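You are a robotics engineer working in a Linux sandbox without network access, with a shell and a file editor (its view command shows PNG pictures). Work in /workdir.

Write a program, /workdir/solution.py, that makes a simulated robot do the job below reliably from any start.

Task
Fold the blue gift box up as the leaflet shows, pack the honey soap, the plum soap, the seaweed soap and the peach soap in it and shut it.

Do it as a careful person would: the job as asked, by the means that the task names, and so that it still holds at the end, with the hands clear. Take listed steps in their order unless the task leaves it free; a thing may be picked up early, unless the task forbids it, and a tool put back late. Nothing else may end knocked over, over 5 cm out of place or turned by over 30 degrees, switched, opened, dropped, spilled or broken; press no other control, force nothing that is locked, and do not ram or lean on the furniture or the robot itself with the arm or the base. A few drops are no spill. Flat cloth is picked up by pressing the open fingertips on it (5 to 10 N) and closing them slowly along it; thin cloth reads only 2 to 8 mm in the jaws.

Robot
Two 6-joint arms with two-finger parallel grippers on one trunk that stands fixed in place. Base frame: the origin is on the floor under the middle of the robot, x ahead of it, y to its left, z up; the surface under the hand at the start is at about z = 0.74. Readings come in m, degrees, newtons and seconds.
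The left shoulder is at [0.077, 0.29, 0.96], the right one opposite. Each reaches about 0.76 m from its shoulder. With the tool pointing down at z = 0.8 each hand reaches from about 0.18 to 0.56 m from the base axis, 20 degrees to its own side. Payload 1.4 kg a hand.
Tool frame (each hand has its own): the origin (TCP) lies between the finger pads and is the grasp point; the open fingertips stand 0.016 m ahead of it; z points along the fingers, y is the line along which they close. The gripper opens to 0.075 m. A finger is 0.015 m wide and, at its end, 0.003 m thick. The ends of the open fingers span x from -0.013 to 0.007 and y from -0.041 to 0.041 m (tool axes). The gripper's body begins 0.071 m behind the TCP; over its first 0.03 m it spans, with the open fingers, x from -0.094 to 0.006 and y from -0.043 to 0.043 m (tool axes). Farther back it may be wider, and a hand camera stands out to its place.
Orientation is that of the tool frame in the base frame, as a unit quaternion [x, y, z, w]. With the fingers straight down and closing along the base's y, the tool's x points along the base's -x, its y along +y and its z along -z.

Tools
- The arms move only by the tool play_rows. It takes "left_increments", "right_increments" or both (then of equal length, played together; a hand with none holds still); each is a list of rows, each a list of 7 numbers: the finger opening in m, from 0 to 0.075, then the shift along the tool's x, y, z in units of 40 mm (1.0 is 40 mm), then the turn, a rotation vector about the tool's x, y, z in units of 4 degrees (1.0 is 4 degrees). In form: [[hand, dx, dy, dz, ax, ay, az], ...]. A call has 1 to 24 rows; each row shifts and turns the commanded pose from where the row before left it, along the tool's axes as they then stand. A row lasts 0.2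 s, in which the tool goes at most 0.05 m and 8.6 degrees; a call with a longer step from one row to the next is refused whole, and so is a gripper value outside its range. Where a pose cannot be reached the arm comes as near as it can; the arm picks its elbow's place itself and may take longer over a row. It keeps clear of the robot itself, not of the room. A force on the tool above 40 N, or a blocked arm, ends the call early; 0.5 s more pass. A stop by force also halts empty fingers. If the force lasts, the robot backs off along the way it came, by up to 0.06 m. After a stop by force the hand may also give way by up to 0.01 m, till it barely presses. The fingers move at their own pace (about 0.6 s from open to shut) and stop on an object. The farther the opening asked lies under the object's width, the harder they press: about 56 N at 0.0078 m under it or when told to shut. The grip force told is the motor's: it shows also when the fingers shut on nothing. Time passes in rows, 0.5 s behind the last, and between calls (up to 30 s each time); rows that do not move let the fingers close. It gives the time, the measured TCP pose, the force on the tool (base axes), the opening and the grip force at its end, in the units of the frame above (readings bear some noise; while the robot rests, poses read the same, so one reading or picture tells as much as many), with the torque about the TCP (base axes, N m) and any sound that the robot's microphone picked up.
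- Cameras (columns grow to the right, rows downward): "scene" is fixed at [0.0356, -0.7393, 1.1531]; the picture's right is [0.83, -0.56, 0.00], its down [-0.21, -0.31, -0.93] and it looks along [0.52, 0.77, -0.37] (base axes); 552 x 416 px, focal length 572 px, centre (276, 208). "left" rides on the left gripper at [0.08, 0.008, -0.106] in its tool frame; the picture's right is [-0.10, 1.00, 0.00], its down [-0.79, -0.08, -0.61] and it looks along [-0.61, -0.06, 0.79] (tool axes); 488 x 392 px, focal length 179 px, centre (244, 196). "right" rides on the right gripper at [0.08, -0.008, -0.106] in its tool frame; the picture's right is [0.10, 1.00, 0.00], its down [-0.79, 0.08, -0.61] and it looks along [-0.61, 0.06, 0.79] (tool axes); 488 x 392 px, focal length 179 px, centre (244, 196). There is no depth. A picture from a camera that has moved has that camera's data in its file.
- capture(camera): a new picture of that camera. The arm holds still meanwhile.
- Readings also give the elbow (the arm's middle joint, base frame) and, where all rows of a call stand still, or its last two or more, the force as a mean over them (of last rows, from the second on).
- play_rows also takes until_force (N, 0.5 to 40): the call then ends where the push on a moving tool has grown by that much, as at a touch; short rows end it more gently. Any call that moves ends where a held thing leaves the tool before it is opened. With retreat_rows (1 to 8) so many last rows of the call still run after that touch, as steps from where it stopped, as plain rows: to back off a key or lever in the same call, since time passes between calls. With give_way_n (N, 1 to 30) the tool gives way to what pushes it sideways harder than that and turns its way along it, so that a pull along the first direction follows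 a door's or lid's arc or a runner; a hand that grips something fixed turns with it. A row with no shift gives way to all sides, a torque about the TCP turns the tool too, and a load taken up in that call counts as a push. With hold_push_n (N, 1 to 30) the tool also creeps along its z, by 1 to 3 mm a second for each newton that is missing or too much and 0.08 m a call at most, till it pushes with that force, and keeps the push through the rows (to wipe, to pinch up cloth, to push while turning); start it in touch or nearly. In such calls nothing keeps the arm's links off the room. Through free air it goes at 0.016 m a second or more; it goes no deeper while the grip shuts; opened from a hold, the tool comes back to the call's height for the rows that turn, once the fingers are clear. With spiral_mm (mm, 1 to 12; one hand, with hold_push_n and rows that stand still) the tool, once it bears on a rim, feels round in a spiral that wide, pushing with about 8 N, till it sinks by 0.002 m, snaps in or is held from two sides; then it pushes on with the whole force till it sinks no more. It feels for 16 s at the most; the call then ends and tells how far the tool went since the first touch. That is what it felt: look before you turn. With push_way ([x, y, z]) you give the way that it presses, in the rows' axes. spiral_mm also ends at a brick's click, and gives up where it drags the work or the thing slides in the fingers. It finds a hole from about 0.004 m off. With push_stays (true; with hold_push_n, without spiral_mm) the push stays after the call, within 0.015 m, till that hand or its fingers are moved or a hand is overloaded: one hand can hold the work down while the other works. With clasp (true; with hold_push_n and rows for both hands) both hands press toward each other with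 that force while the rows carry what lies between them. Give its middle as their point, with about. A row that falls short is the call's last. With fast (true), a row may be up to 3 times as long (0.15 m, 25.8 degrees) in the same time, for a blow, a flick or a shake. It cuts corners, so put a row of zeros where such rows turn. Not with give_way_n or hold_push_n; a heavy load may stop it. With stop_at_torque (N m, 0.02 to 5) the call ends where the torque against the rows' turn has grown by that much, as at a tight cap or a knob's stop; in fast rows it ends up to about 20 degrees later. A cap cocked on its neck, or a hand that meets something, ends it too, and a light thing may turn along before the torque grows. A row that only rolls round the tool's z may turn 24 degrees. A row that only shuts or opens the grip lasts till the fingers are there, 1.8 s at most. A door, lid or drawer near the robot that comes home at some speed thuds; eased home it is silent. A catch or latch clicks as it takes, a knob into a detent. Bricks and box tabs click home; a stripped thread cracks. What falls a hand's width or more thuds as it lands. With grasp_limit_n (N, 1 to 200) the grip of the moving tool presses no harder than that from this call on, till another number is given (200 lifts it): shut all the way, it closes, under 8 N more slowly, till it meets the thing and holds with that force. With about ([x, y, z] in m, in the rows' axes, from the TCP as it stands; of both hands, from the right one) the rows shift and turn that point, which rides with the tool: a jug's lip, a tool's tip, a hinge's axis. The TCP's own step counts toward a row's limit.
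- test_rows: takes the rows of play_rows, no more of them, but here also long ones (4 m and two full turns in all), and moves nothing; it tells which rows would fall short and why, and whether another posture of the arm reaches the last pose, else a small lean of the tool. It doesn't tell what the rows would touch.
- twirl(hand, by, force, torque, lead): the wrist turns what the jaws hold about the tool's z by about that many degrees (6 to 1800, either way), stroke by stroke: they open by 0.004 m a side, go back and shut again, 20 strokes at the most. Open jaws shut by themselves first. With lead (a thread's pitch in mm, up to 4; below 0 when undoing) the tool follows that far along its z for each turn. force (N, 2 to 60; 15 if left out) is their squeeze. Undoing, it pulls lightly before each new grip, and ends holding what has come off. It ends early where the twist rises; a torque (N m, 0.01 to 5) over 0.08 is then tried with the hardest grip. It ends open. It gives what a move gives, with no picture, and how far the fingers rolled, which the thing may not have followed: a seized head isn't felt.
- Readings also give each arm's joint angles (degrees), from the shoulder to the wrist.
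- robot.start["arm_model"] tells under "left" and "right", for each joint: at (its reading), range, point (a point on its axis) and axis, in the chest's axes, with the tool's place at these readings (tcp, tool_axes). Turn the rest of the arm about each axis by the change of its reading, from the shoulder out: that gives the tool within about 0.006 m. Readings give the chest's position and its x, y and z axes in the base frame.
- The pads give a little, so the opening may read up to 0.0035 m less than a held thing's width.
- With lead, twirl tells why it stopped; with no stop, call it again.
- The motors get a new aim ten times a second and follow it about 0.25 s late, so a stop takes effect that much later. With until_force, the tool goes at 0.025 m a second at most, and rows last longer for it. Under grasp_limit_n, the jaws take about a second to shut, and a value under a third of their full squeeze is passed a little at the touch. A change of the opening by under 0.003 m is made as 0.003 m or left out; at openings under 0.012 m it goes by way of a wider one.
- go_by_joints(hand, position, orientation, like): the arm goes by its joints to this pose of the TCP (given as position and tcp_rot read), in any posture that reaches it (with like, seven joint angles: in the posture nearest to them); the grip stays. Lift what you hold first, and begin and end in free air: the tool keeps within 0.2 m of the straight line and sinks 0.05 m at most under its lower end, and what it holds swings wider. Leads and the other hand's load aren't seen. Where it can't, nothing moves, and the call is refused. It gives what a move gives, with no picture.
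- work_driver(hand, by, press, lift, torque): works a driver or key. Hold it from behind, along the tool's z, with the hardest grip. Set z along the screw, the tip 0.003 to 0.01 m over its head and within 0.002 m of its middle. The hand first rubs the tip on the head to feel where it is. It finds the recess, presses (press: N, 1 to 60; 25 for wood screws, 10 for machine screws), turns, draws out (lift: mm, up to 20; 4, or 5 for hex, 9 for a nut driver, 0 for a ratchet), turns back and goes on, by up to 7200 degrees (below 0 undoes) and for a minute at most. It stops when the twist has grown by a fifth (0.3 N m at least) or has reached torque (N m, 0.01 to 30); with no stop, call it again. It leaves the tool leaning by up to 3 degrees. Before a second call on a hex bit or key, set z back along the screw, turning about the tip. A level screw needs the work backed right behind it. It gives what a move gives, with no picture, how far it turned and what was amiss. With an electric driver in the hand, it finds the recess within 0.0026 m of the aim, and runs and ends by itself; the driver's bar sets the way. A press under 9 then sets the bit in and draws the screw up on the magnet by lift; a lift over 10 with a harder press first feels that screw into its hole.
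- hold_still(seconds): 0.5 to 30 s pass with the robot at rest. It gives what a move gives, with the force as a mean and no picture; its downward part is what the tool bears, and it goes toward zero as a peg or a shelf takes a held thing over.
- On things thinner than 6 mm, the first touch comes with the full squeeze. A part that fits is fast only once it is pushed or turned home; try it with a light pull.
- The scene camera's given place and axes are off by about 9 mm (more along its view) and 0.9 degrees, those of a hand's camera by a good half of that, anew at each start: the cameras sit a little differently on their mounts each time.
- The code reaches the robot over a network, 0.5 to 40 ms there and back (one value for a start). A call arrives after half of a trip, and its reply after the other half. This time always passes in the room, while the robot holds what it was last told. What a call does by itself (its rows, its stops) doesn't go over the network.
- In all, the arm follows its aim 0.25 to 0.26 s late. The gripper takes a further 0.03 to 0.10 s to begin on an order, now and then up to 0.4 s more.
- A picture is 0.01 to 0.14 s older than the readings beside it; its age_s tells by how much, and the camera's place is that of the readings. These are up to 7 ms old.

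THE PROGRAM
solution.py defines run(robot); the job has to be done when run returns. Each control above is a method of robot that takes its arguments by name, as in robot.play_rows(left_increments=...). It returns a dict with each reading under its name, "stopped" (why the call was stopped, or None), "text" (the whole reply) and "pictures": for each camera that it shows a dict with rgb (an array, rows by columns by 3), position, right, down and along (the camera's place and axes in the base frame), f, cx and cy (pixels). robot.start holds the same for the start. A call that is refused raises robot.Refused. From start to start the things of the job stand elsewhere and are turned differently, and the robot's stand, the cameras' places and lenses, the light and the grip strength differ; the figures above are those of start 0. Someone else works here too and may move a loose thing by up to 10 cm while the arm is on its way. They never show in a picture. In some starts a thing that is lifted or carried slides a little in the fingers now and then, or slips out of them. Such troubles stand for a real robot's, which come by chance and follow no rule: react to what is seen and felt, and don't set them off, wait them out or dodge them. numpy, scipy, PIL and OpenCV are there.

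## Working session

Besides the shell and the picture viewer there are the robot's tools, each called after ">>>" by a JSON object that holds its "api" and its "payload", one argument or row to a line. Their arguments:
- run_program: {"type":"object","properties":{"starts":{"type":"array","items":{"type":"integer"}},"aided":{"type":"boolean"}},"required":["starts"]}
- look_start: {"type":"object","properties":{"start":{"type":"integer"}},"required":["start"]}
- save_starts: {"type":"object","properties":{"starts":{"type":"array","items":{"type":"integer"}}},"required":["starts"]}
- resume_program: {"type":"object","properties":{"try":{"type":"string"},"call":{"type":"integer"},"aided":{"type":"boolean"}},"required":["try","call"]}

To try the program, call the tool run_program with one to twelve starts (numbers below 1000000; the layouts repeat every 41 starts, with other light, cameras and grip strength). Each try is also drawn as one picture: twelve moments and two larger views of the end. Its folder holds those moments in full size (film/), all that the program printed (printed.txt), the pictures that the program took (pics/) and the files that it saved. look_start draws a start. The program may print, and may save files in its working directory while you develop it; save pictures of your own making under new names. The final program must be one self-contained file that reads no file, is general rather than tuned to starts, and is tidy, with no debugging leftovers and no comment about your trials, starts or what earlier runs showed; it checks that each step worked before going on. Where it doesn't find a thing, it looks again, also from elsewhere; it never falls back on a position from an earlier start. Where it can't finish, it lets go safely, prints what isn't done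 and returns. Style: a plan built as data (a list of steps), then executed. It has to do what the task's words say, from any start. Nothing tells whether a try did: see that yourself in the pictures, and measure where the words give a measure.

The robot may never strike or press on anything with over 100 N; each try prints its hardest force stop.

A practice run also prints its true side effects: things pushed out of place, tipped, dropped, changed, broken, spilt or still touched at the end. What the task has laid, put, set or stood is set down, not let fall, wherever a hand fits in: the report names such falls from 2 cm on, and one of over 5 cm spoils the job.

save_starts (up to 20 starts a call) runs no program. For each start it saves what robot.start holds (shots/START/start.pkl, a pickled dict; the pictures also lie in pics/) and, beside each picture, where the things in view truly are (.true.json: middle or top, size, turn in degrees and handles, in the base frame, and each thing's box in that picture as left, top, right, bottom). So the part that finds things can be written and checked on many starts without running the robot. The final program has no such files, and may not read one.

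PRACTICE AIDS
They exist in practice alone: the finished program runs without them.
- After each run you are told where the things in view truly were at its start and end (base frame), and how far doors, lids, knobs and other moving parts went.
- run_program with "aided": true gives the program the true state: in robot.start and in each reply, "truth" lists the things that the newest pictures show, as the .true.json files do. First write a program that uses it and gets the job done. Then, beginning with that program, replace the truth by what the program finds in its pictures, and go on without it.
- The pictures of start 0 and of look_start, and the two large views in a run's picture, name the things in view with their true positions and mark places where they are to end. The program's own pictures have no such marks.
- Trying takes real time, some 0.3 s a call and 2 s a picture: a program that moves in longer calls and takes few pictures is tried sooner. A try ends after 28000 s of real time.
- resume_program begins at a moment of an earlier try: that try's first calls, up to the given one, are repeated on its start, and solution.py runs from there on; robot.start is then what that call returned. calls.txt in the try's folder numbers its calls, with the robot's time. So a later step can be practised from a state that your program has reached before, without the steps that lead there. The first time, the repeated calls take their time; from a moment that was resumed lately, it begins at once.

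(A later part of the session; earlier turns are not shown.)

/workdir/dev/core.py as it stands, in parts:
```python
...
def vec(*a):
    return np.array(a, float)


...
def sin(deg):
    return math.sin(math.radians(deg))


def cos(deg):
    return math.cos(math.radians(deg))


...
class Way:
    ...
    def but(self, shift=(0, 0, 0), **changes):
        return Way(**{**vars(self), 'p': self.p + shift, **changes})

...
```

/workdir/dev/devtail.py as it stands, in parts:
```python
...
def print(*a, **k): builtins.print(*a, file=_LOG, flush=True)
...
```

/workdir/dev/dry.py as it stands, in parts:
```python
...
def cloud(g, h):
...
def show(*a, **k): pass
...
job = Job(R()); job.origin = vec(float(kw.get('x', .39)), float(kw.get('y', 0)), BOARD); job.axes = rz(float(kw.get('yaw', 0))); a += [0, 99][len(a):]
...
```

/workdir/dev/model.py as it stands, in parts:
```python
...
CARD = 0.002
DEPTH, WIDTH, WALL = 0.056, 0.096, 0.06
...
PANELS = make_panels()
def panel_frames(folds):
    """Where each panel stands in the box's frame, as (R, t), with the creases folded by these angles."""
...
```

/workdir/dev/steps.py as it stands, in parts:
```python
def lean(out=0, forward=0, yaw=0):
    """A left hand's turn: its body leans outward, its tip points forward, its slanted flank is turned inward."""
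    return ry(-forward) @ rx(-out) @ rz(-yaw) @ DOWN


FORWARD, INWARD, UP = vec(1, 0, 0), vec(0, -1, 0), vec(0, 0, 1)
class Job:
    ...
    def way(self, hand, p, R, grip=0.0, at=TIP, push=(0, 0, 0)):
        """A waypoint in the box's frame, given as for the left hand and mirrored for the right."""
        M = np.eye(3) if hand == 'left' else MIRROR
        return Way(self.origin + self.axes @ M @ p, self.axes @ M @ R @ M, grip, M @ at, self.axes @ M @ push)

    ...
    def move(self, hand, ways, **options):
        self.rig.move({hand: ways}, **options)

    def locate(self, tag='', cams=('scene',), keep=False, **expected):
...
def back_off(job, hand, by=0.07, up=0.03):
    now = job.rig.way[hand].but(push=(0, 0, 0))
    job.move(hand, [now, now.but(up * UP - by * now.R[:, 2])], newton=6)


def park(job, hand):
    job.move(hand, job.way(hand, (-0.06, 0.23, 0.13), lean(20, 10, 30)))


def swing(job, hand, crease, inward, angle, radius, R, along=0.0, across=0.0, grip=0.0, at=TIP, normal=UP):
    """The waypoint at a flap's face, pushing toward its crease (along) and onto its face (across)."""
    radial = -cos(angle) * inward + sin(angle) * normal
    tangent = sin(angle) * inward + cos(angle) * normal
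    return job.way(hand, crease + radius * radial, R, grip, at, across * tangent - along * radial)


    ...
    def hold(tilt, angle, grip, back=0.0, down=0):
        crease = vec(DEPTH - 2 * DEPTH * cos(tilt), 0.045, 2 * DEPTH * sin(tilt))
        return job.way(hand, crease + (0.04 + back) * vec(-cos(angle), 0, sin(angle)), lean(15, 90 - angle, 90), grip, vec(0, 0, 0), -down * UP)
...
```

```bash
cd /workdir; cat dev/steps.py dev/devtail.py dev/mk.py
```

```text
def lean(out=0, forward=0, yaw=0):
    """A left hand's turn: its body leans outward, its tip points forward, its slanted flank is turned inward."""
    return ry(-forward) @ rx(-out) @ rz(-yaw) @ DOWN


FORWARD, INWARD, UP = vec(1, 0, 0), vec(0, -1, 0), vec(0, 0, 1)


class Job:
    def __init__(self, robot):
        self.rig = Rig(robot)
        self.origin, self.axes, self.folds = vec(0, 0, 0), np.eye(3), {}

    def way(self, hand, p, R, grip=0.0, at=TIP, push=(0, 0, 0)):
        """A waypoint in the box's frame, given as for the left hand and mirrored for the right."""
        M = np.eye(3) if hand == 'left' else MIRROR
        return Way(self.origin + self.axes @ M @ p, self.axes @ M @ R @ M, grip, M @ at, self.axes @ M @ push)

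    def local(self, p):
        return (p - self.origin) @ self.axes

    def move(self, hand, ways, **options):
        self.rig.move({hand: ways}, **options)

    def locate(self, tag='', cams=('scene',), keep=False, **expected):
        self.folds.update({k.replace('_', ' '): v for k, v in expected.items()})
        if self.rig.robot.T is None: return
        angles(self, tag, cams)
        for k, t in self.rig.robot.T.items():
            if 'now' in t: self.folds[k.replace(' wall top', ' top').replace(' wall', '').replace('lid wing', 'wing').replace('lid tuck', 'tuck')] = t['now']
        if keep: return
        b = self.rig.robot.T['box']
        self.origin, self.axes = vec(*b['centre'][:2], BOARD), rz(b['yaw'] + 90)


def press(job, hand, p, R, force=18, side=(0, 0)):
    spot = job.way(hand, (*p, CARD), R)
    job.move(hand, [spot.but(0.07 * UP - 0.04 * spot.R[:, 2]), spot.but(0.015 * UP)])
    job.move(hand, [spot, job.way(hand, (*p, CARD), R, push=(*side, -force))], step=0.005)


def back_off(job, hand, by=0.07, up=0.03):
    now = job.rig.way[hand].but(push=(0, 0, 0))
    job.move(hand, [now, now.but(up * UP - by * now.R[:, 2])], newton=6)


def park(job, hand):
    job.move(hand, job.way(hand, (-0.06, 0.23, 0.13), lean(20, 10, 30)))


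def swing(job, hand, crease, inward, angle, radius, R, along=0.0, across=0.0, grip=0.0, at=TIP, normal=UP):
    """The waypoint at a flap's face, pushing toward its crease (along) and onto its face (across)."""
    radial = -cos(angle) * inward + sin(angle) * normal
    tangent = sin(angle) * inward + cos(angle) * normal
    return job.way(hand, crease + radius * radial, R, grip, at, across * tangent - along * radial)


def stroke_edge(job, hand, crease, inward, radius, back, stages):
    """Presses the fingertips on a flap's edge and draws it up. Tells how many stages the edge stayed with them."""
    rig, R = job.rig, lean(back, 20)
    at = min((vec(x, y, 0.016) for x in (-0.003, 0.007) for y in (-0.003, 0.003)), key=lambda c: R @ c @ (UP - 0.5 * inward))

    def flat(gap, z, forward=0, down=0):
        return job.way(hand, crease - (radius + gap) * inward + z * UP, R, 0, at, forward * inward - down * UP)

    def overshoot():
        way = rig.way[hand]
        return (rig.point(hand) - way.p) @ (job.way(hand, crease, R).p - way.p) / radius

    job.move(hand, [flat(0.025, 0.035), flat(0.015, 0.012)])
    job.move(hand, [flat(0.015, 0, 0, 5), flat(-0.01, -0.003, 1, 5), flat(0, 0, stages[0][0][1], 5)], step=0.006, newton=2)
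    most, angle, held = overshoot() + 0.009, 0, 0
    out = [round(overshoot() * 1000)]
    for stage in stages:
        job.move(hand, [swing(job, hand, crease, inward, a, radius, R, force, 1, at=at) for a, force in stage], newton=2)
        angle = stage[-1][0]
        out.append(round(overshoot() * 1000))
        if overshoot() > most:
            break
        held += 1
    print('   stroke', back, out, held)
    job.move(hand, [swing(job, hand, crease, inward, a, radius + d, R, at=at) for a, d in ((angle, 0.008), (max(angle - 15, 15), 0.03))], newton=4)
    return held


def pry(job, hand, flap, crease, radius):
    """Lifts a flat flap by friction on its edge, far enough to stay ajar."""
    lift = [[(a, 8) for a in range(2, 21, 2)], [(a, 8) for a in range(23, 45, 3)]]
    widen = [[(a, min(6, 8 - a / 10)) for a in range(3, 70, 4)]]
    for back in (-5, -1, 3, -8, 8, -3, 12, 1) * 2:
        if stroke_edge(job, hand, crease, INWARD, radius, back, lift):
            job.locate('lift', (hand,))
            stroke_edge(job, hand, crease, INWARD, radius, 18, widen)
            job.locate('widen', (hand,), **{flap: 25})
            if job.folds[flap] > 17:
                return
    raise Trouble('a flap would not lift')


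def drag(job):
    if job.rig.robot.T is None: return
    job.locate()
    if job.origin[0] < 0.385: return
    ways = {h: job.way(h, (0.02, 0.075, CARD), lean(22)) for h in HANDS}
    shift = vec(0.37 - 0.02 - job.origin[0], 0, 0)
    job.rig.move({h: [w.but(0.06 * UP), w.but(0.015 * UP)] for h, w in ways.items()})
    job.rig.move({h: [w, w.but(push=(0, 0, -5))] for h, w in ways.items()}, step=0.005)
    job.rig.move({h: [w.but(shift, push=(-2.5, 0, -5)), w.but(shift, push=(0, 0, -3)), w.but(shift + 0.06 * UP)] for h, w in ways.items()}, step=0.01)
    job.locate()


def pry_side(job, hand):
    park(job, hand)
    press(job, OTHER[hand], (0.0, 0.0), lean(38, 0, 30), 20, side=(0, -4))
    pry(job, hand, hand + ' inner', vec(0, 0.1606, 0), 0.06)
    back_off(job, OTHER[hand])
    park(job, OTHER[hand])


def pry_wing(job):
    job.move('right', job.way('right', (0.12, 0.2, 0.1), lean(0, 20)))
    press(job, 'left', (0.18, 0.03), lean(38, 20, 20), 20, side=(0, -4))
    pry(job, 'right', 'right wing', vec(0.188, 0.0878, 0), 0.048)
    back_off(job, 'left')


def raise_back(job):
    hand, crease = 'right', vec(DEPTH, 0.078, 0)
    press(job, 'left', (-0.01, 0.06), lean(38, 5, 30))
    R = lean(50, 10, 0)
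    job.move(hand, [job.way(hand, p, R) for p in ((0.155, 0.175, 0.05), (0.155, 0.16, 0.015))])
    ways = [job.way(hand, (0.155, y, 0.008), R, push=(0, -f, 0)) for y, f in ((0.145, 0), (0.1, 2))]
    ways += [swing(job, hand, vec(DEPTH, y, 0), -FORWARD, a, r, lean(52, 10 - a / 6), 0, 1.5) for a, r, y in ((15, 0.098, 0.09), (30, 0.09, 0.078), (60, 0.078, 0.078), (90, 0.078, 0.078))]
    job.move(hand, ways, step=0.01)
    show(job, hand); job.locate(90)
    job.move(hand, [swing(job, hand, vec(DEPTH, y, 0), -FORWARD, a, r, lean(52, 10 - a / 6)) for a, r, y in ((60, 0.078, 0.085), (30, 0.085, 0.09), (12, 0.09, 0.1), (15, 0.09, 0.18))]
             + [job.way(hand, (0.1, 0.21, 0.1), lean(30, 10))], step=0.02)
    job.locate('rel', back=24)


def tip_back(job):
    hand = 'left'
    back_off(job, hand, 0.05)
    R = lean(22, 12, 10)
    job.move(hand, [job.way(hand, (0.1, 0.05, 0.1), R), job.way(hand, (0.125, 0.03, 0.07), R)])
    job.folds['back'] = 0
    job.move(hand, [swing(job, hand, vec(DEPTH, 0.03, 0), -FORWARD, a, 0.075, R) for a in (35, 15, 2)] + [job.way(hand, (0.131, 0.03, CARD), R, push=(0, 0, -14))], step=0.008)
    job.locate('tipped', keep=True)


def pinch_front(job):
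    hand = 'right'
    def hold(tilt, angle, grip, back=0.0, down=0):
        crease = vec(DEPTH - 2 * DEPTH * cos(tilt), 0.045, 2 * DEPTH * sin(tilt))
        return job.way(hand, crease + (0.04 + back) * vec(-cos(angle), 0, sin(angle)), lean(15, 90 - angle, 90), grip, vec(0, 0, 0), -down * UP)
    job.move(hand, [job.way(hand, (-0.08, 0.15, 0.15), lean(20, 20, 60), 0.07), hold(25, 62, 0.07, 0.055), hold(25, 52, 0.07, 0.02), hold(25, 52, 0.07)], step=0.02)
    job.locate('at', ('scene', 'right'), keep=True)
    job.move(hand, [hold(25, 52, 0)] * 4)
    show(job, hand); job.locate('shut', keep=True)
    job.move(hand, [hold(12, 70, 0), hold(0, 92, 0, down=3), hold(0, 55, 0, down=3)], step=0.008, turn=5)
    show(job, hand); job.locate('up', keep=True)
    back_off(job, 'left', 0.05, 0.08)
    press(job, 'left', (0.0, 0.147), lean(32, 0, 20), 25)
    job.move(hand, [hold(0, 55, 0.03)] * 3 + [hold(0, 60, 0.03, 0.07), job.way(hand, (-0.02, 0.2, 0.13), lean(25, 10, 45))])
    job.locate('done', front=45)


def flatten_back(job):
    hand = 'right'
    R = lean(50, 5)
    job.move(hand, [job.way(hand, p, R) for p in ((0.11, 0.2, 0.09), (0.135, 0.17, 0.015), (0.135, 0.13, 0.01))])
    def arc(angles_, f, step=0.012):
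        job.move(hand, [swing(job, hand, vec(DEPTH, 0.07, 0), -FORWARD, a, np.interp(a, (75, 105), (0.078, 0.052)), lean(50, np.interp(a, (10, 70), (5, -6))), 0, f) for a in angles_], step=step)
        show(job, hand)
    arc((8, 30, 50, 70, 90, 105, 120, 135), 2); job.locate(135)
    for top in (150, 165):
        arc(range(top - 45, top + 1, 15), 2.5); job.locate(top)
        arc(range(top - 15, 59, -15), 0, 0.02); job.locate('rel')
    job.folds['back'] = 85
    back_off(job, hand)
    back_off(job, 'left')


def fold_front(job):
    hand = 'right'
    park(job, 'right')
    press(job, 'left', (0.026, 0.072), lean(33, 20, 80))
    crease = vec(-DEPTH, 0.04, 0)
    def edge(a):
        return job.way(hand, crease + 0.06 * vec(-cos(a), 0, sin(a)) + vec(-0.003, 0, -0.014), lean(27, 13, 90), push=(1.5, 0, 0))
    def face(a, f):
        return swing(job, hand, crease, FORWARD, a, 0.046, lean(27, np.interp(a, (90, 130), (13, 8)), 90), 0, f)
    job.move(hand, [job.way(hand, p, lean(27, 13, 90)) for p in ((-0.11, 0.1, 0.1), (-0.125, 0.04, 0.07), (-0.122, 0.04, 0.022))])
    job.folds['front'] = 0
    job.move(hand, [edge(a) for a in (40, 55, 70)] + [face(a, 2) for a in (85, 100)], step=0.012); show(job, hand); job.locate(100)
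    for top in (150, 165, 180):
        job.move(hand, [face(a, 2.5) for a in range(105, top + 1, 15)], step=0.012); show(job, hand); job.locate(top)
        job.move(hand, [face(a, 0) for a in range(top - 15, 59, -15)], step=0.02); job.locate('rel')
    job.folds['front'] = 90
    back_off(job, hand)
    back_off(job, 'left')


PLAN = [('drag', drag), ('pry right', pry_side, 'right'), ('pry left', pry_side, 'left'), ('pry wing', pry_wing),
        ('raise back', raise_back), ('tip back', tip_back), ('pinch front', pinch_front), ('flatten back', flatten_back), ('fold front', fold_front)]

# ---------------------------------------------------------------- development only
import builtins, pickle, base64, traceback
np.set_printoptions(precision=4, suppress=True, linewidth=200)
_LOG = open('log.txt', 'w')
def print(*a, **k): builtins.print(*a, file=_LOG, flush=True)
class Proxy:
    def __init__(s, r, n): s._r = r; s.n = n; s.start = r.start; s.Refused = r.Refused; s.T = {}; s.note(r.start)
    def note(s, rep):
        for t in rep.get('truth', []) or []: s.T[t['name'].replace('blue gift ', '').replace('box ', '')] = t
        for l in rep['text'].split('\n'):
            if not l.startswith(('t:', 'left_', 'right_', 'chest', 'taken', 'left joints allow', 'right joints allow', 'every row')): print('   NOTE', s.n, l[:150])
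    def __getattr__(s, k):
        def call(**a):
            rep = getattr(s._r, k)(**a); s.n += 1; s.note(rep); return rep
        return call
def show(job, h, tag=''):
    g = job.rig; w = g.way[h]
    print(' t%.0f' % g.last['t'], tag, h[0], (job.local(w.p) * 1000).round(), 'err', ((g.point(h) - w.p) * 1000).round(), 'F', g.push(h).round(1), 'g%.1f' % (g.opening(h) * 1000))
def angles(job, tag='', cams=('scene',)):
    for c in cams: job.rig.robot.capture(camera=c)
    T = job.rig.robot.T; short = lambda k: ''.join(w[0] for w in k.split())
    print('  #%d' % job.rig.robot.n, tag, ' '.join('%s=%.0f' % (short(k), t['now']) for k, t in sorted(T.items()) if 'now' in t and abs(t['now']) > 1), T['box']['centre'], T['box']['yaw'], T['box']['tilt'] or '')
def plain(o):
    if isinstance(o, Way): return ('Way', plain(vars(o)))
    if isinstance(o, dict): return {k: plain(v) for k, v in o.items()}
    if isinstance(o, np.ndarray): return ('arr', o.tolist())
    if isinstance(o, (list, tuple)): return (type(o).__name__, [plain(v) for v in o])
    if isinstance(o, np.generic): return o.item()
    return o
def unplain(o):
    if isinstance(o, dict): return {k: unplain(v) for k, v in o.items()}
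    if isinstance(o, tuple): return Way(**unplain(o[1])) if o[0] == 'Way' else np.array(o[1]) if o[0] == 'arr' else {'list': list, 'tuple': tuple}[o[0]](unplain(v) for v in o[1])
    return o
def run(robot):
    st = unplain(pickle.loads(base64.b64decode(STATE))) if STATE else None
    r = Proxy(robot, st['n'] if st else 0)
    if st: r.start = {**st['last'], 'arm_model': st['model'], 'pictures': {}}; r.T = st['T']
    job = Job(r); g = job.rig; states = {}; first = 0
    if st: g.told, g.way, g.q = st['rig']; vars(job).update(st['job']); first = st['k']
    for k, (name, action, *args) in enumerate(PLAN):
        if k < first: continue
        if k >= STOP: break
        keep = {a: b for a, b in g.last.items() if a not in ('pictures', 'truth', 'arm_model')}
        states[k] = plain(dict(n=r.n, k=k, last=keep, model=r.start['arm_model'], T=r.T, rig=(g.told, g.way, g.q), job={a: b for a, b in vars(job).items() if a not in ('rig', 'shots')}))
        pickle.dump(states, open('states.pkl', 'wb'))
        print('STEP', k, name, '#%d' % r.n)
        try: action(job, *args)
        except Exception as e:
            print('FAILED', repr(e)); print(''.join(traceback.format_exc().splitlines(True)[1:-1]) if not isinstance(e, Trouble) else [(f.name, f.line[:70]) for f in traceback.extract_tb(e.__traceback__)[1:-1]][:2]); angles(job, 'end', ('scene', 'left', 'right')); return
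    else: k += 1
    keep = {a: b for a, b in g.last.items() if a not in ('pictures', 'truth', 'arm_model')}
    states[k] = plain(dict(n=r.n, k=k, last=keep, model=r.start['arm_model'], T=r.T, rig=(g.told, g.way, g.q), job={a: b for a, b in vars(job).items() if a not in ('rig', 'shots')}))
    pickle.dump(states, open('states.pkl', 'wb'))
"""mk.py [try step] [stop=N]: builds the development solution.py"""
import sys, glob, pickle, base64, os
a = [x for x in sys.argv[1:] if '=' not in x]; kw = dict(x.split('=') for x in sys.argv[1:] if '=' in x)
state = ''
if a:
    d = sorted(glob.glob('/workdir/runs/*'))[-1] if a[0] == 'last' else sorted(glob.glob('/workdir/runs/%s*' % a[0]))[0]
    st = pickle.load(open(d + '/states.pkl', 'rb'))[int(a[1])]; state = base64.b64encode(pickle.dumps(st)).decode()
    print('resume', os.path.basename(d), 'call', st['n'])
parts = kw.get('parts', 'core,model,steps').split(',')
src = '\n'.join(open('/workdir/dev/%s.py' % p).read() for p in parts + ['devtail']) + '\nSTATE = %r\nSTOP = %s\n' % (state, kw.get('stop', 99))
compile(src, 's', 'exec'); open('/workdir/solution.py', 'w').write(src)
```

```bash
cd /workdir; ls runs | tail -4; cat dev/sheet.py dev/dry.py dev/log dev/rect.py; ls runs/032_start23 runs/032_start23/pics | head -80; tail -40 runs/032_start23/log.txt
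```

```text
031_start18
031_start23
032_start18
032_start23
import sys,glob,os
from PIL import Image, ImageDraw
import numpy as np
# usage: sheet.py run|last pattern[,pattern] cols scale [crop] 
r=sys.argv[1]
r=sorted(glob.glob('/workdir/runs/*'))[-1] if r=='last' else sorted(glob.glob(f'/workdir/runs/{r}*'))[0]
fs=[]
for p in sys.argv[2].split(','):
    sl=None
    if '@' in p: p,sl=p.split('@')
    f=sorted(glob.glob(f'{r}/pics/*{p}*.png'),key=lambda x:int(os.path.basename(x).split('_')[0]))
    if sl: f=eval(f'f[{sl}]'); f=[f] if isinstance(f,str) else f
    fs+=f
cols=int(sys.argv[3]); sc=float(sys.argv[4])
crop=eval(sys.argv[5]) if len(sys.argv)>5 else None
ims=[]
for f in fs:
    m=Image.open(f).convert('RGB')
    if crop: m=m.crop(crop)
    m=Image.fromarray((255*(np.array(m)/255.)**0.75).astype('uint8'))
    m=m.resize((int(m.width*sc),int(m.height*sc)),Image.LANCZOS); ImageDraw.Draw(m).text((3,3),os.path.basename(f)[:-4],fill=(255,0,0)); ims.append(m)
w=max(m.width for m in ims);h=max(m.height for m in ims)
W=Image.new('RGB',(w*cols,h*((len(ims)+cols-1)//cols)))
for i,m in enumerate(ims): W.paste(m,(w*(i%cols),h*(i//cols)))
W.save('/workdir/v/a.png'); print(W.size,len(ims))
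"""dry.py [first step] [last step] : follows the waypoints ideally and reports tight spots"""
import sys, pickle; sys.path.insert(0, '/workdir/dev')
import numpy as np
from fitcoll import frames, gap, stack, centres
SP = np.load('/workdir/dev/spheres.npy'); SP[SP[:, 0] == 3, 4] += .006
kw = dict(x.split('=') for x in sys.argv[1:] if '=' in x); a = [int(x) for x in sys.argv[1:] if '=' not in x]
exec('\n'.join(open('/workdir/dev/%s.py' % p).read() for p in ['core', 'model', 'steps'] + ([kw['x_']] if 'x_' in kw else [])))
import cv2
def cloud(g, h):
    P = []; N = []
    for s in (1, -1):
        for d in np.linspace(0.022, .087, 8):
            for x in np.linspace(.007, -.003 - 1.045 * d, 6):
                for y in (g / 2, g / 2 + .003 + .27 * d * (1 - .5 * (.007 - x) / .1)): P.append((x, s * y, .016 - d)); N.append('finger')
    for x in np.linspace(-.094, .006, 6):
        for y in np.linspace(-.047, .047, 7):
            for z in (-.071, -.1): P.append((x, y, z)); N.append('palm')
    for x in (-.014, .014):
        for y in (-.014, .014):
            for z in (-.014, .014): P.append((.085 + x, y + .008 * SIDE[h], -.11 + z)); N.append('cam')
    for x in np.linspace(0, .08, 6): P.append((x, 0, -.105)); N.append('rod')
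    return np.array(P), N
def panel_dist(P, folds):
    out = {}
    for n, (R, t) in panel_frames(folds).items():
        L = (P - t) @ R; poly = (np.array(PANELS[n][3]) * 1000).astype(np.float32)
        d = np.array([max(0, -cv2.pointPolygonTest(poly, (float(x * 1000), float(y * 1000)), True)) for x, y in L[:, :2]]) / 1000
        out[n] = np.hypot(d, L[:, 2] - .001)
    return out
class Dry(Rig):
    def move(s, ways, **k):
        ways = {h: w if isinstance(w, list) else [w] for h, w in ways.items()}; bad = {}
        def note(key, v, lim):
            if v < lim: bad[key] = min(bad.get(key, 999), round(v))
        for k in range(max(map(len, ways.values()))):
            ends = {h: w[min(k, len(w) - 1)] for h, w in ways.items()}
            for f in (.25, .5, .75, 1):
                now = {h: s.way[h].toward(ends[h], f) if h in ends else s.way[h] for h in HANDS}; F = {}
                for h, w in now.items():
                    q, e = s.arm[h].inverse(w.p - w.R @ w.at, w.R, s.q[h]); s.q[h] = q; F[h] = stack([frames(h, q)])
                    if h not in ends: continue
                    r = s.arm[h].range; m = np.minimum(q - r[:, 0], r[:, 1] - q)
                    note(h[0] + ' IK', -e * 1000, -1); note('%s J%d' % (h[0], m.argmin() + 1), m.min(), 10)
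                    P, N = cloud(w.grip, h); P = (P - w.at) @ w.R.T + w.p; C = centres(F[h], SP)[0][SP[:, 0] < 3]
                    rad = np.r_[np.zeros(len(P)), SP[SP[:, 0] < 3, 4]]; P = np.r_[P, C]; N = N + ['wrist'] * len(C)
                    z = (P[:, 2] - rad - BOARD) * 1000; z[np.array(N) == 'finger'] += 22; note(h[0] + ' low ' + N[z.argmin()], z.min(), 25)
                    note(h[0] + ' near', (P[:, 0] - rad)[P[:, 2] < .88].min() * 1000 if (P[:, 2] < .88).any() else 999, 175)
                    for n, d in panel_dist((P - job.origin) @ job.axes, job.folds).items():
                        d = (d - rad) * 1000; i = d.argmin()
                        if panel_frames(job.folds)[n][0][2, 2] < .99: note('%s %s/%s' % (h[0], N[i], n), d[i], 8)
                note('GAP', gap(F['left'], F['right'], SP)[0] * 1000, 25)
            s.way.update(ends)
        if bad and a[0] <= K: f = sys._getframe(1); f = f.f_back if f.f_code.co_name == 'move' else f; print('   ', f.f_code.co_name, f.f_lineno - OFF, bad)
    def point(s, h): return s.way[h].p
    def push(s, h): return s.way[h].push
    def opening(s, h): return s.way[h].grip if h in s.way else .075
OFF = sum(open('/workdir/dev/%s.py' % p).read().count('\n') + 1 for p in ('core', 'model'))
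class R: start = pickle.load(open('/workdir/shots/0/start.pkl', 'rb')); T = None
Rig = Dry
def show(*a, **k): pass
def angles(*a, **k): pass
job = Job(R()); job.origin = vec(float(kw.get('x', .39)), float(kw.get('y', 0)), BOARD); job.axes = rz(float(kw.get('yaw', 0))); a += [0, 99][len(a):]
for K, (name, action, *args) in enumerate(PLAN):
    if K > a[1]: break
    if K >= a[0]: print(K, name)
    action(job, *args)
#!/bin/bash
cd /workdir; for d in $(ls -d runs/* | tail -${1:-1}); do [ -n "$1" ] && echo "== $d"; cat $d/log.txt; done
import sys,pickle,json,glob
exec('\n'.join(open('/workdir/dev/%s.py'%p).read() for p in ('core','model')))
def load(s):
    st=pickle.load(open(f'/workdir/shots/{s}/start.pkl','rb'))
    T={t['name']:t for f in glob.glob(f'/workdir/shots/{s}/pics/*.true.json') for t in json.load(open(f))['things']}
    return st,T
def rect(pic,o,A,sc=2000,ext=(-.14,.30,-.24,.24),z=.751):
    X,Y=np.meshgrid(np.arange(ext[1],ext[0],-1/sc),np.arange(ext[3],ext[2],-1/sc),indexing='ij')
    P=np.stack([X,Y,0*X],-1)@A.T+vec(o[0],o[1],z)-np.array(pic['position'])
    d=P@np.array(pic['along']); u=pic['cx']+pic['f']*(P@np.array(pic['right']))/d; v=pic['cy']+pic['f']*(P@np.array(pic['down']))/d
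    return cv2.remap(pic['rgb'],(u-.5).astype('f4'),(v-.5).astype('f4'),cv2.INTER_CUBIC)
if __name__=='__main__':
    ims=[]
    for a in sys.argv[1:]:
        s,c=a.split(':'); st,T=load(s); b=T['blue gift box']
        im=rect(st['pictures'][c],b['centre'],rz(b['yaw']+90)); im=(255*(im/255.)**.7).astype('u1').copy()
        for n,p in PANELS.items():
            pts=np.array([((.24-y)*2000,(.30-x)*2000) for x,y in p[3]]).round().astype('i4'); cv2.polylines(im,[pts],True,(255,255,0),1)
        ims.append(im)
    cv2.imwrite('/workdir/v/a.png',np.hstack(ims)[...,::-1])
runs/032_start23:
calls.txt
film
film.png
log.txt
pics
printed.txt
solution.py
states.pkl

runs/032_start23/pics:
000_left.json
000_left.png
000_right.json
000_right.png
000_scene.json
000_scene.png
001_scene.json
001_scene.png
006_scene.json
006_scene.png
017_right.json
017_right.png
024_right.json
024_right.png
037_right.json
037_right.png
044_right.json
044_right.png
051_right.json
051_right.png
058_right.json
058_right.png
077_left.json
077_left.png
083_left.json
083_left.png
091_left.json
091_left.png
097_left.json
097_left.png
120_right.json
120_right.png
125_right.json
125_right.png
133_scene.json
133_scene.png
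135_scene.json
135_scene.png
139_scene.json
139_scene.png
141_scene.json
141_scene.png
142_right.json
142_right.png
144_scene.json
144_scene.png
146_scene.json
146_scene.png
151_scene.json
151_scene.png
154_scene.json
154_scene.png
156_scene.json
156_scene.png
158_scene.json
158_scene.png
160_scene.json
160_scene.png
162_scene.json
162_scene.png
171_scene.json
171_scene.png
173_scene.json
173_scene.png
175_scene.json
175_scene.png
177_scene.json
177_scene.png
179_scene.json
   stroke 3 [3, 3, 4] 2
  #95 lift liw=24 riw=20 rlw=5 rwt=1 [0.392, -0.012, 0.75] -90.0 
   stroke 18 [2, 0] 1
  #100 widen liw=24 riw=20 rlw=21 rwt=1 [0.393, -0.012, 0.75] -90.0 
STEP 4 raise back #101
 t207  r [ 56. -78.  78.] err [ 14. -11. -10.] F [-3.8  2.2  1.2] g0.0
  #106 90 bw=78 liw=24 l=-4 riw=20 rlw=30 rwt=1 [0.393, -0.012, 0.75] -90.0 
  #108 rel bw=30 liw=24 l=-4 riw=20 rlw=26 rwt=1 [0.393, -0.012, 0.75] -90.0 
STEP 5 tip back #108
  #112 tipped bw=29 liw=24 riw=20 rlw=26 rwt=1 [0.4, -0.012, 0.777] -90.0 29
STEP 6 pinch front #112
  #115 at bw=29 liw=24 riw=20 rlw=26 rwt=1 [0.4, -0.012, 0.777] -90.0 29
 t225  r [-70. -45.  79.] err [3. 1. 5.] F [ 1.3  0.5 -2.4] g1.1
  #117 shut bw=29 fw=20 liw=24 riw=20 rlw=26 rwt=1 [0.4, -0.012, 0.777] -90.0 29
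 t228  r [-79. -45.  33.] err [-2.  2. -1.] F [ 0.9 -0.3 -2.6] g1.1
  #119 up fw=55 liw=24 riw=20 rlw=26 rwt=1 [0.393, -0.012, 0.75] -90.0 
  #124 done bw=6 fw=42 lbe=1 liw=24 riw=20 rlw=26 rwt=1 [0.393, -0.013, 0.75] -90.0 
STEP 7 flatten back #124
 t248  r [ 19. -70.  37.] err [15. -4. -4.] F [-3.9  0.2 -0.5] g0.0
  #127 135 bw=89 fw=42 lbe=-1 lfe=1 liw=24 lwt=1 riw=20 rlw=28 rwt=1 [0.376, -0.012, 0.75] -96.0 
 t250  r [ 11. -70.  26.] err [12. -1.  7.] F [-2.6  1.7 -4.2] g0.0
  #129 150 bw=142 fw=42 lbe=-5 lfe=1 liw=24 llw=-1 lwt=1 rbe=-4 riw=20 rlw=28 rwt=1 [0.373, -0.012, 0.75] -97.0 
 t252  r [ 95. -70.  68.] err [-1.  1.  3.] F [ 0.2  0.1 -0.6] g0.0
  #131 rel bw=72 fw=42 lbe=-1 lfe=1 liw=24 llw=-1 lwt=1 rbe=-1 riw=20 rlw=27 rwt=1 [0.373, -0.012, 0.75] -97.0 
 t255  r [  6. -70.  13.] err [20.  1. 16.] F [-2.6  3.  -7.1] g0.0
  #133 165 bw=146 fw=42 lbe=-9 lfe=1 liw=24 llw=-1 lwt=1 rbe=-8 riw=20 rlw=27 rwt=1 [0.373, -0.012, 0.75] -97.0 
 t257  r [ 95. -70.  68.] err [-0.  2.  2.] F [ 0.1 -0.6 -0.3] g0.0
  #135 rel bw=75 fw=42 lfe=1 liw=24 llw=-1 lwt=1 riw=20 rlw=27 rwt=1 [0.372, -0.012, 0.75] -97.0 
STEP 8 fold front #137
 t274  r [-48. -40.  45.] err [-2.  1.  1.] F [ 3.   0.1 -2.2] g0.0
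  #143 100 bw=75 fw=105 lfe=1 liw=24 llw=-1 lwt=1 riw=20 rlw=27 rwt=1 [0.373, -0.012, 0.75] -97.0 
 t276  r [-16. -40.  23.] err [-11.   0.   2.] F [ 4.1  1.  -6.9] g0.0
  #145 150 bw=73 fw=139 lfe=-3 liw=24 llw=-1 lwt=1 rfe=-3 riw=20 rlw=27 rwt=1 [0.38, -0.013, 0.75] -93.0 
  #147 rel bw=73 fw=111 lfe=3 liw=24 llw=-1 lwt=1 rfe=-1 riw=20 rlw=27 rwt=1 [0.38, -0.013, 0.75] -93.0 
 t280  r [-12. -40.  12.] err [-6.  1. 15.] F [  5.6   4.4 -15.9] g0.0
  #149 165 bw=73 fw=152 lfe=-30 liw=24 llw=-1 lwt=1 rfe=-30 riw=20 rlw=27 rwt=1 [0.38, -0.013, 0.75] -93.0 
  #151 rel bw=73 fw=115 lfe=-7 liw=24 llw=-1 lwt=1 rfe=-15 riw=20 rlw=27 rwt=1 [0.381, -0.013, 0.75] -93.0 
 t286  r [-10. -40.   0.] err [-4.  2. 19.] F [  5.8   5.4 -19. ] g0.0
  #153 180 bw=73 fw=162 lfe=-61 liw=24 llw=-1 lwt=1 rfe=-72 riw=20 rlw=27 rwt=1 [0.381, -0.013, 0.75] -93.0 
  #155 rel bw=73 fw=119 lfe=-16 liw=24 llw=-1 lwt=1 rfe=-34 riw=20 rlw=27 rwt=1 [0.381, -0.013, 0.75] -93.0 
```

```bash
cd /workdir; python3 dev/sheet.py 032_start23 "scene@-14:" 4 0.75; python3 -c "
from PIL import Image
im=Image.open('/workdir/v/a.png'); print(im.size)"
```

```text
(1656, 1248) 14
(1656, 1248)
```

View /workdir/v/a.png

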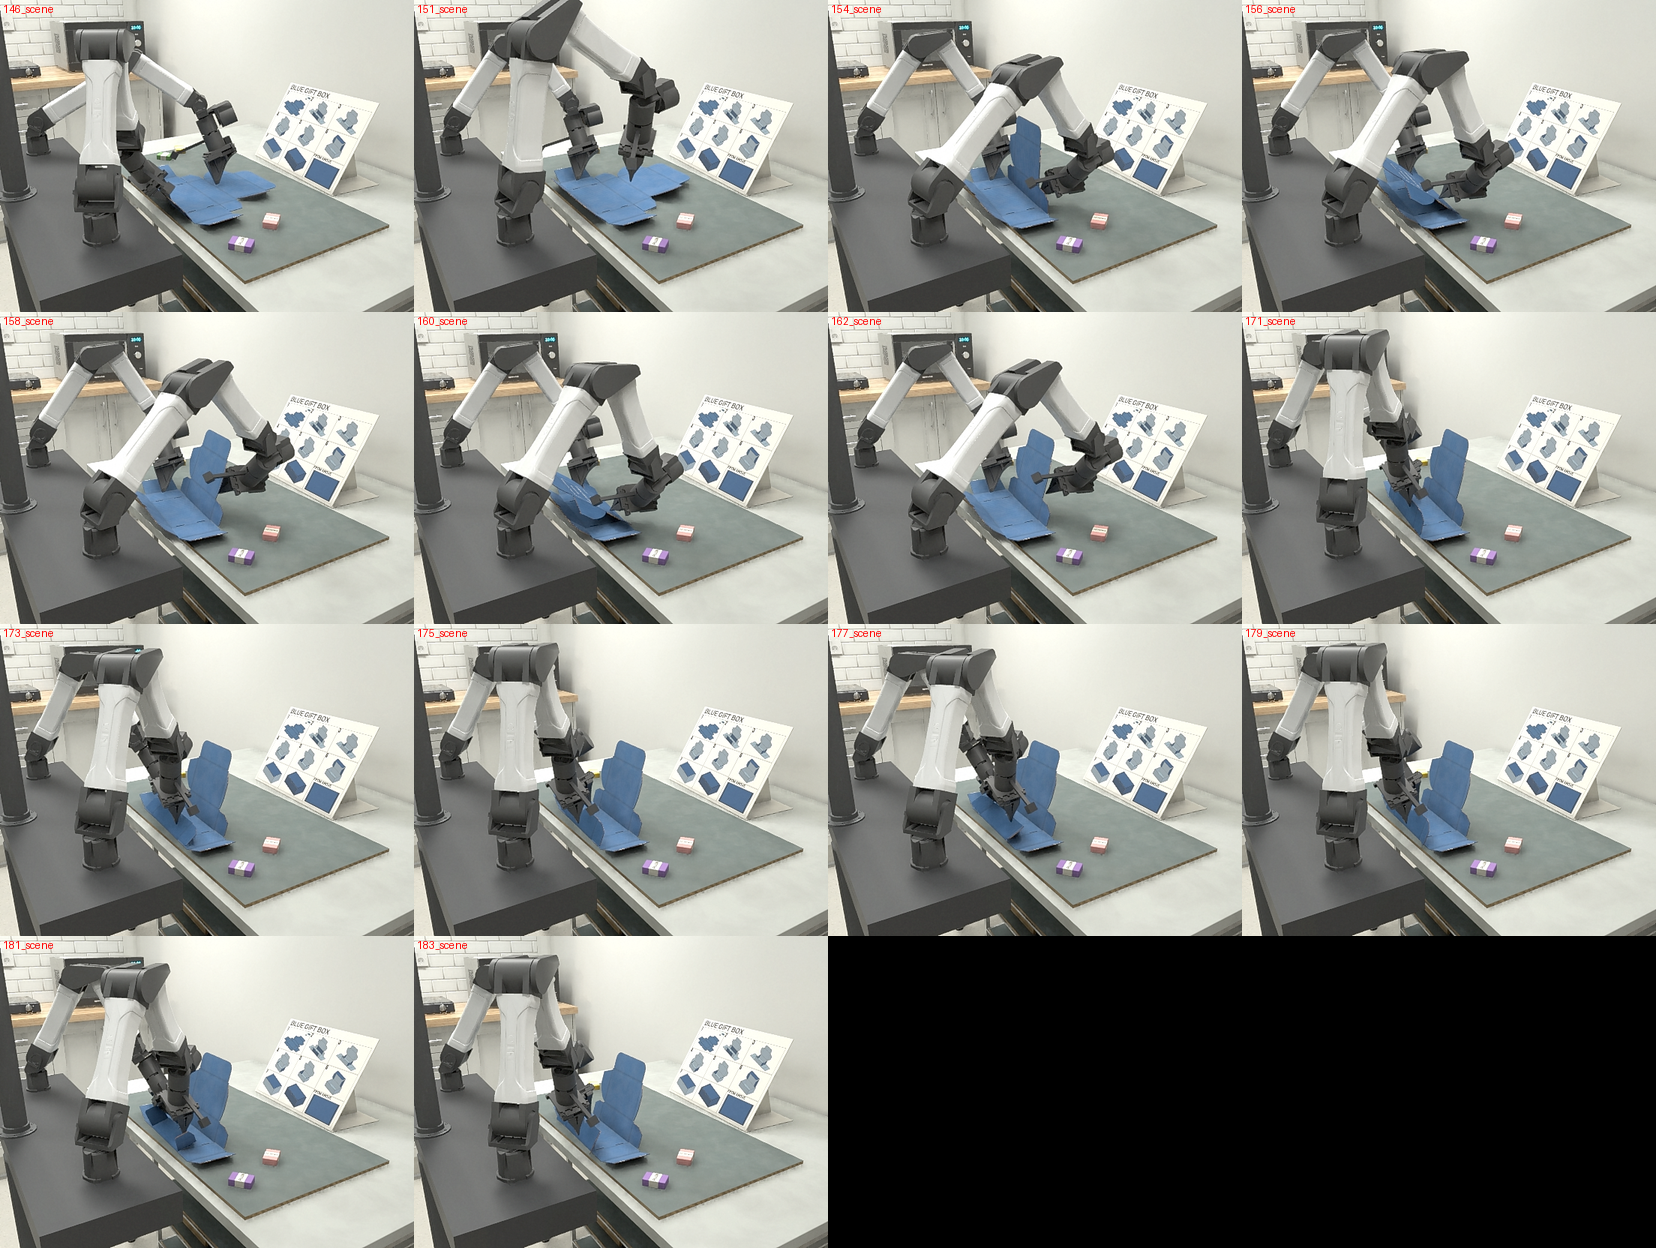

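```bash
cd /workdir
python3 - <<'E'
s=open('dev/steps.py').read()
a=s.index("    job.move(hand, [hold(12, 70, 0)")
s=s[:a]+'''    back_off(job, 'left', 0.05, 0.08)
    job.move(hand, [hold(12, 70, 0), hold(0, 92, 0, down=3), hold(0, 55, 0, down=3)], step=0.008, turn=5)
    show(job, hand); job.locate('up', keep=True)
    hold_down(job, 'left', 0.15)
    job.move(hand, [hold(0, 55, 0.03)] * 3 + [hold(0, 60, 0.03, 0.07), job.way(hand, (-0.02, 0.2, 0.13), lean(25, 10, 45))])
    job.locate('done', front=45)


def hold_down(job, hand, y, force=22):
    spot = job.way(hand, (0, y, CARD), lean(33, 0, 90), 0.062, vec(0.007, 0, 0.016))
    job.move(hand, [spot.but(0.06 * UP - 0.05 * spot.R[:, 2]), spot.but(0.015 * UP)])
    job.move(hand, [spot, spot.but(push=-force * UP)], step=0.005)


def flatten_back(job):
    hand = 'right'
    R = lean(50, 5)
    job.move(hand, [job.way(hand, p, R) for p in ((0.11, 0.2, 0.09), (0.135, 0.17, 0.015), (0.135, 0.13, 0.01))])
    def arc(angles_, f, step=0.012):
        job.move(hand, [swing(job, hand, vec(DEPTH, 0.07, 0), -FORWARD, a, np.interp(a, (75, 105), (0.078, 0.052)), lean(50, np.interp(a, (10, 70), (5, -6))), 0, f) for a in angles_], step=step)
        show(job, hand)
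    arc((8, 30, 50, 70, 90, 105, 120, 135, 148), 2.5); job.locate(148)
    arc(range(135, 59, -15), 0, 0.02); job.locate('rel', back=75)
    back_off(job, hand)


def fold_front(job):
    hand = 'right'
    park(job, 'right')
    crease = vec(-DEPTH, 0.02, 0)
    def edge(a):
        return job.way(hand, crease + 0.06 * vec(-cos(a), 0, sin(a)) + vec(-0.003, 0, -0.014), lean(27, 13, 90), push=(1.5, 0, 0))
    def face(a, f):
        return swing(job, hand, crease, FORWARD, a, 0.046, lean(27, np.interp(a, (90, 130), (13, 8)), 90), 0, f)
    job.move(hand, [job.way(hand, p, lean(27, 13, 90)) for p in ((-0.11, 0.1, 0.1), (-0.125, 0.02, 0.07), (-0.122, 0.02, 0.022))])
    job.folds['front'] = 0
    job.move(hand, [edge(a) for a in (40, 55, 70)] + [face(a, 2.5) for a in (85, 100, 115, 130, 142, 152)], step=0.012); show(job, hand); job.locate(152)
    job.move(hand, [face(a, 0) for a in range(135, 59, -15)], step=0.02); job.locate('rel', front=76)
    back_off(job, hand)
    back_off(job, 'left')


def move_hold(job, hand):
    hold_down(job, hand, 0.07)


def fold_ear(job, hand, wall):
    toward = FORWARD if wall == 'front' else -FORWARD
    job.locate()
    angle = job.folds[wall]
    up, normal = -cos(angle) * toward + sin(angle) * UP, sin(angle) * toward + cos(angle) * UP
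    crease = -DEPTH * toward + vec(0, 0.0935, 0) + 0.018 * up

    def at(a, force, radius=0.033):
        if wall == 'front':
            R = lean(35, np.interp(a, (0, 130), (15, -8)), 90)
        else:
            R = lean(*(np.interp(a, (30, 110), ends) for ends in ((52, 35), (3, 25), (0, 45))))
        return swing(job, hand, crease, INWARD, a, radius, R, 0, force, normal=normal)

    start = at(-28, 0, 0.037)
    job.move(hand, [start.but(-0.09 * start.R[:, 2] + 0.03 * UP), start.but(-0.04 * start.R[:, 2]), start])
    job.folds[hand + ' ' + wall + ' ear'] = 100
    job.move(hand, [at(a, 1) for a in range(0, 136, 15)], step=0.01); show(job, hand); job.locate(135, ('scene', hand), keep=True)
    job.folds[hand + ' ' + wall + ' ear'] = 75
    job.move(hand, [at(a, 0) for a in range(120, 44, -15)], step=0.015)
    back_off(job, hand, 0.06, 0.05)
    job.locate('rel')


def roll_side(job, hand):
    crease, R = vec(0, WIDTH, 0), lean(52, 10)
    job.move(hand, [job.way(hand, p, R) for p in ((0, 0.26, 0.08), (0, 0.24, 0.02), (0, 0.235, 0.009))], step=0.02)
    job.move(hand, [job.way(hand, (0, y, 0.008), R, push=(0, -1.5, 0)) for y in (0.19, 0.15)]
             + [swing(job, hand, crease, INWARD, a, 0.042, R, 0, 1.5) for a in (15, 35, 55, 75, 90)], step=0.012)
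    show(job, hand); job.locate('up', ('scene', hand), keep=True)

    def jaws(fold, low, part=1.0):
        y, z = 0.004 + 0.042 * sin(fold), 0.062 + 0.042 * cos(fold) - low
        grip = part * math.hypot(y, z)
        return job.way(hand, (0, WIDTH + 0.001, low), lean(math.degrees(math.atan2(z, y)), 20), grip, vec(0.002, grip / 2, 0.016), 2 * INWARD)

    job.move(hand, [jaws(50, 0.04, part) for part in np.linspace(0.1, 1, 8)])
    show(job, hand); job.locate('open', ('scene', hand), keep=True)
    for part in (range(54, 101, 4), range(104, 141, 4), range(144, 169, 4)):
        job.move(hand, [jaws(a, np.interp(a, (70, 160), (0.04, 0.022))) for a in part])
        show(job, hand); job.locate(part[-1], ('scene', hand), keep=True)
    job.move(hand, [job.way(hand, (0, WIDTH - 0.003, 0.022), lean(0, 20))] * 8, grasp_limit_n=20)
    show(job, hand); job.locate('shut', ('scene', hand), keep=True)
    job.folds.update({hand + ' outer': 90, hand + ' top': 90, hand + ' inner': 90})


def test_release(job, hand):
    job.move(hand, [job.way(hand, (0, WIDTH - 0.003, 0.022), lean(0, 20), 0.03)] * 4)
    show(job, hand); job.locate('released', ('scene', hand), keep=True)
    back_off(job, hand, 0.08)
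    job.locate('away', ('scene', hand), keep=True)


PLAN = [('drag', drag), ('pry right', pry_side, 'right'), ('pry left', pry_side, 'left'), ('pry wing', pry_wing),
        ('raise back', raise_back), ('tip back', tip_back), ('pinch front', pinch_front), ('flatten back', flatten_back), ('fold front', fold_front),
        ('hold', move_hold, 'left'), ('ear', fold_ear, 'right', 'front'), ('ear', fold_ear, 'right', 'back'), ('roll', roll_side, 'right'),
        ('release', test_release, 'right')]
'''
open('dev/steps.py','w').write(s)
E
python3 dev/dry.py 6 13
```

```text
   stroke -5 [0, 0, 0] 2
   stroke 18 [0, 0] 1
   stroke -5 [0, 0, 0] 2
   stroke 18 [0, 0] 1
   stroke -5 [0, 0, 0] 2
   stroke 18 [0, 0] 1
6 pinch front
7 flatten back
    arc 179 {'r finger/right wing': 3}
8 fold front
    back_off 44 {'r finger/front': 4}
9 hold
10 ear
    fold_ear 221 {'r finger/right front ear': 7}
    fold_ear 223 {'r finger/right front ear': 0}
    fold_ear 225 {'r finger/right front ear': 0}
    back_off 44 {'r finger/right front ear': 3}
11 ear
    fold_ear 221 {'r finger/right back ear': 4}
    fold_ear 223 {'r palm/right wing': 0, 'r finger/right wing': 0, 'r finger/right back ear': 0, 'r palm/lid': 6}
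    fold_ear 225 {'r palm/lid': 8, 'r finger/right back ear': 0, 'r palm/right wing': 0, 'r finger/right wing': 0}
12 roll
    roll_side 232 {'r low palm': 25}
    roll_side 233 {'r low palm': 24, 'r finger/right inner': 0, 'r palm/right wing': 6}
    roll_side 242 {'r palm/right wing': 6}
    roll_side 245 {'r finger/right back ear': 7}
    roll_side 245 {'r finger/right front ear': 6, 'r finger/right back ear': 3}
    roll_side 245 {'r finger/right front ear': 4, 'r finger/right back ear': 2}
    roll_side 247 {'r finger/right front ear': 4, 'r finger/right back ear': 6}
13 release
    test_release 253 {'r finger/right front ear': 4, 'r finger/right back ear': 3}
    back_off 44 {'r finger/right front ear': 4, 'r finger/right back ear': 3}
```

```bash
cd /workdir; cat > dev/opt.py <<'E'
import sys; sys.argv=['x','99','-1']; exec(open('/workdir/dev/dry.py').read())
import itertools
def clear(hand, w, folds, skip=(), low=.02):
    P, N = cloud(w.grip, hand); P = (P - w.at) @ w.R.T + w.p; L = (P - job.origin) @ job.axes; N = np.array(N)
    out = {'board': (L[N != 'finger', 2].min() - low) * 1000}
    for n, (R, t) in panel_frames(folds).items():
        if n in skip or R[2, 2] > .99: continue
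        Q = (L - t) @ R; poly = np.array(PANELS[n][3]); e = np.roll(poly, -1, 0) - poly
        d = Q[:, None, :2] - poly; f = np.clip((d * e).sum(-1) / (e * e).sum(-1), 0, 1)
        dist = np.linalg.norm(d - f[..., None] * e, axis=-1).min(1); cr = e[:, 0] * d[..., 1] - e[:, 1] * d[..., 0]
        dist[(cr >= 0).all(1) | (cr <= 0).all(1)] = 0
        out[n] = np.hypot(dist, Q[:, 2] - .001).min() * 1000
    k = min(out, key=out.get); return round(out[k]), k
E
cat > /tmp/o.py <<'E'
exec(open('/workdir/dev/opt.py').read())
F={'back':73,'front':76,'left front ear':75,'left inner':24,'left wing':0}
up, normal = cos(73)*FORWARD+sin(73)*UP, -sin(73)*FORWARD+cos(73)*UP
crease=vec(DEPTH,.0935,0)+.018*up
for sched in ([(-28,52,3,0),(0,52,5,0),(30,52,12,15),(45,50,17,25),(60,48,20,35),(90,40,22,45),(110,36,25,50),(135,35,25,50)],
              [(-28,50,3,35),(0,50,5,35),(30,48,12,40),(45,46,15,45),(60,42,18,50),(90,38,20,55),(110,36,20,55),(135,35,20,55)],
              [(a,45,10,50) for a in (-28,0,30,45,60,90,110,135)],[(a,42,0,70) for a in (-28,0,30,45,60,90,110,135)],[(a,45,15,40) for a in (-28,0,30,45,60,90,110,135)]):
  print([(s[0],)+clear('left',swing(job,'left',crease,INWARD,s[0],.033,lean(*s[1:]),normal=normal),F,('left back ear','back')) for s in sched])
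E
python3 /tmp/o.py
```

```text
[(-28, 9, 'board'), (0, 13, 'left inner'), (30, 13, 'left wing'), (45, 5, 'board'), (60, 2, 'board'), (90, 10, 'left wing'), (110, 18, 'left inner'), (135, 15, 'lid')]
[(-28, 5, 'board'), (0, 7, 'left wing'), (30, 5, 'board'), (45, 7, 'board'), (60, 4, 'left wing'), (90, 18, 'left wing'), (110, 17, 'left wing'), (135, 9, 'lid')]
[(-28, 0, 'left wing'), (0, 3, 'left wing'), (30, 1, 'left wing'), (45, 6, 'left wing'), (60, 3, 'left wing'), (90, 1, 'left wing'), (110, 1, 'left wing'), (135, 2, 'left wing')]
[(-28, 0, 'left wing'), (0, 2, 'left wing'), (30, 6, 'left wing'), (45, 1, 'left wing'), (60, 3, 'left wing'), (90, 2, 'left wing'), (110, 1, 'left wing'), (135, 1, 'lid')]
[(-28, 0, 'board'), (0, 4, 'board'), (30, 8, 'left wing'), (45, 6, 'left wing'), (60, 9, 'left wing'), (90, 0, 'left wing'), (110, 2, 'left wing'), (135, 2, 'left wing')]
```

```bash
cd /workdir; python3 - <<'E'
s=open('dev/steps.py').read()
s=s.replace("R = lean(*(np.interp(a, (30, 110), ends) for ends in ((52, 35), (3, 25), (0, 45))))",
"R = lean(*(np.interp(a, (0, 60, 110), turns) for turns in ((52, 48, 36), (5, 18, 25), (0, 30, 50))))").replace("+ 0.018 * up","+ 0.022 * up")
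open('dev/steps.py','w').write(s)
E
python3 dev/dry.py 11 11 | tail -4; python3 dev/mk.py 032_start23 6
```

```text
11 ear
    fold_ear 221 {'r finger/right back ear': 4}
    fold_ear 223 {'r finger/right wing': 0, 'r palm/right wing': 0, 'r finger/right back ear': 0}
    fold_ear 225 {'r finger/right back ear': 0, 'r palm/right wing': 0, 'r finger/right wing': 0}
resume 032_start23 call 112
```

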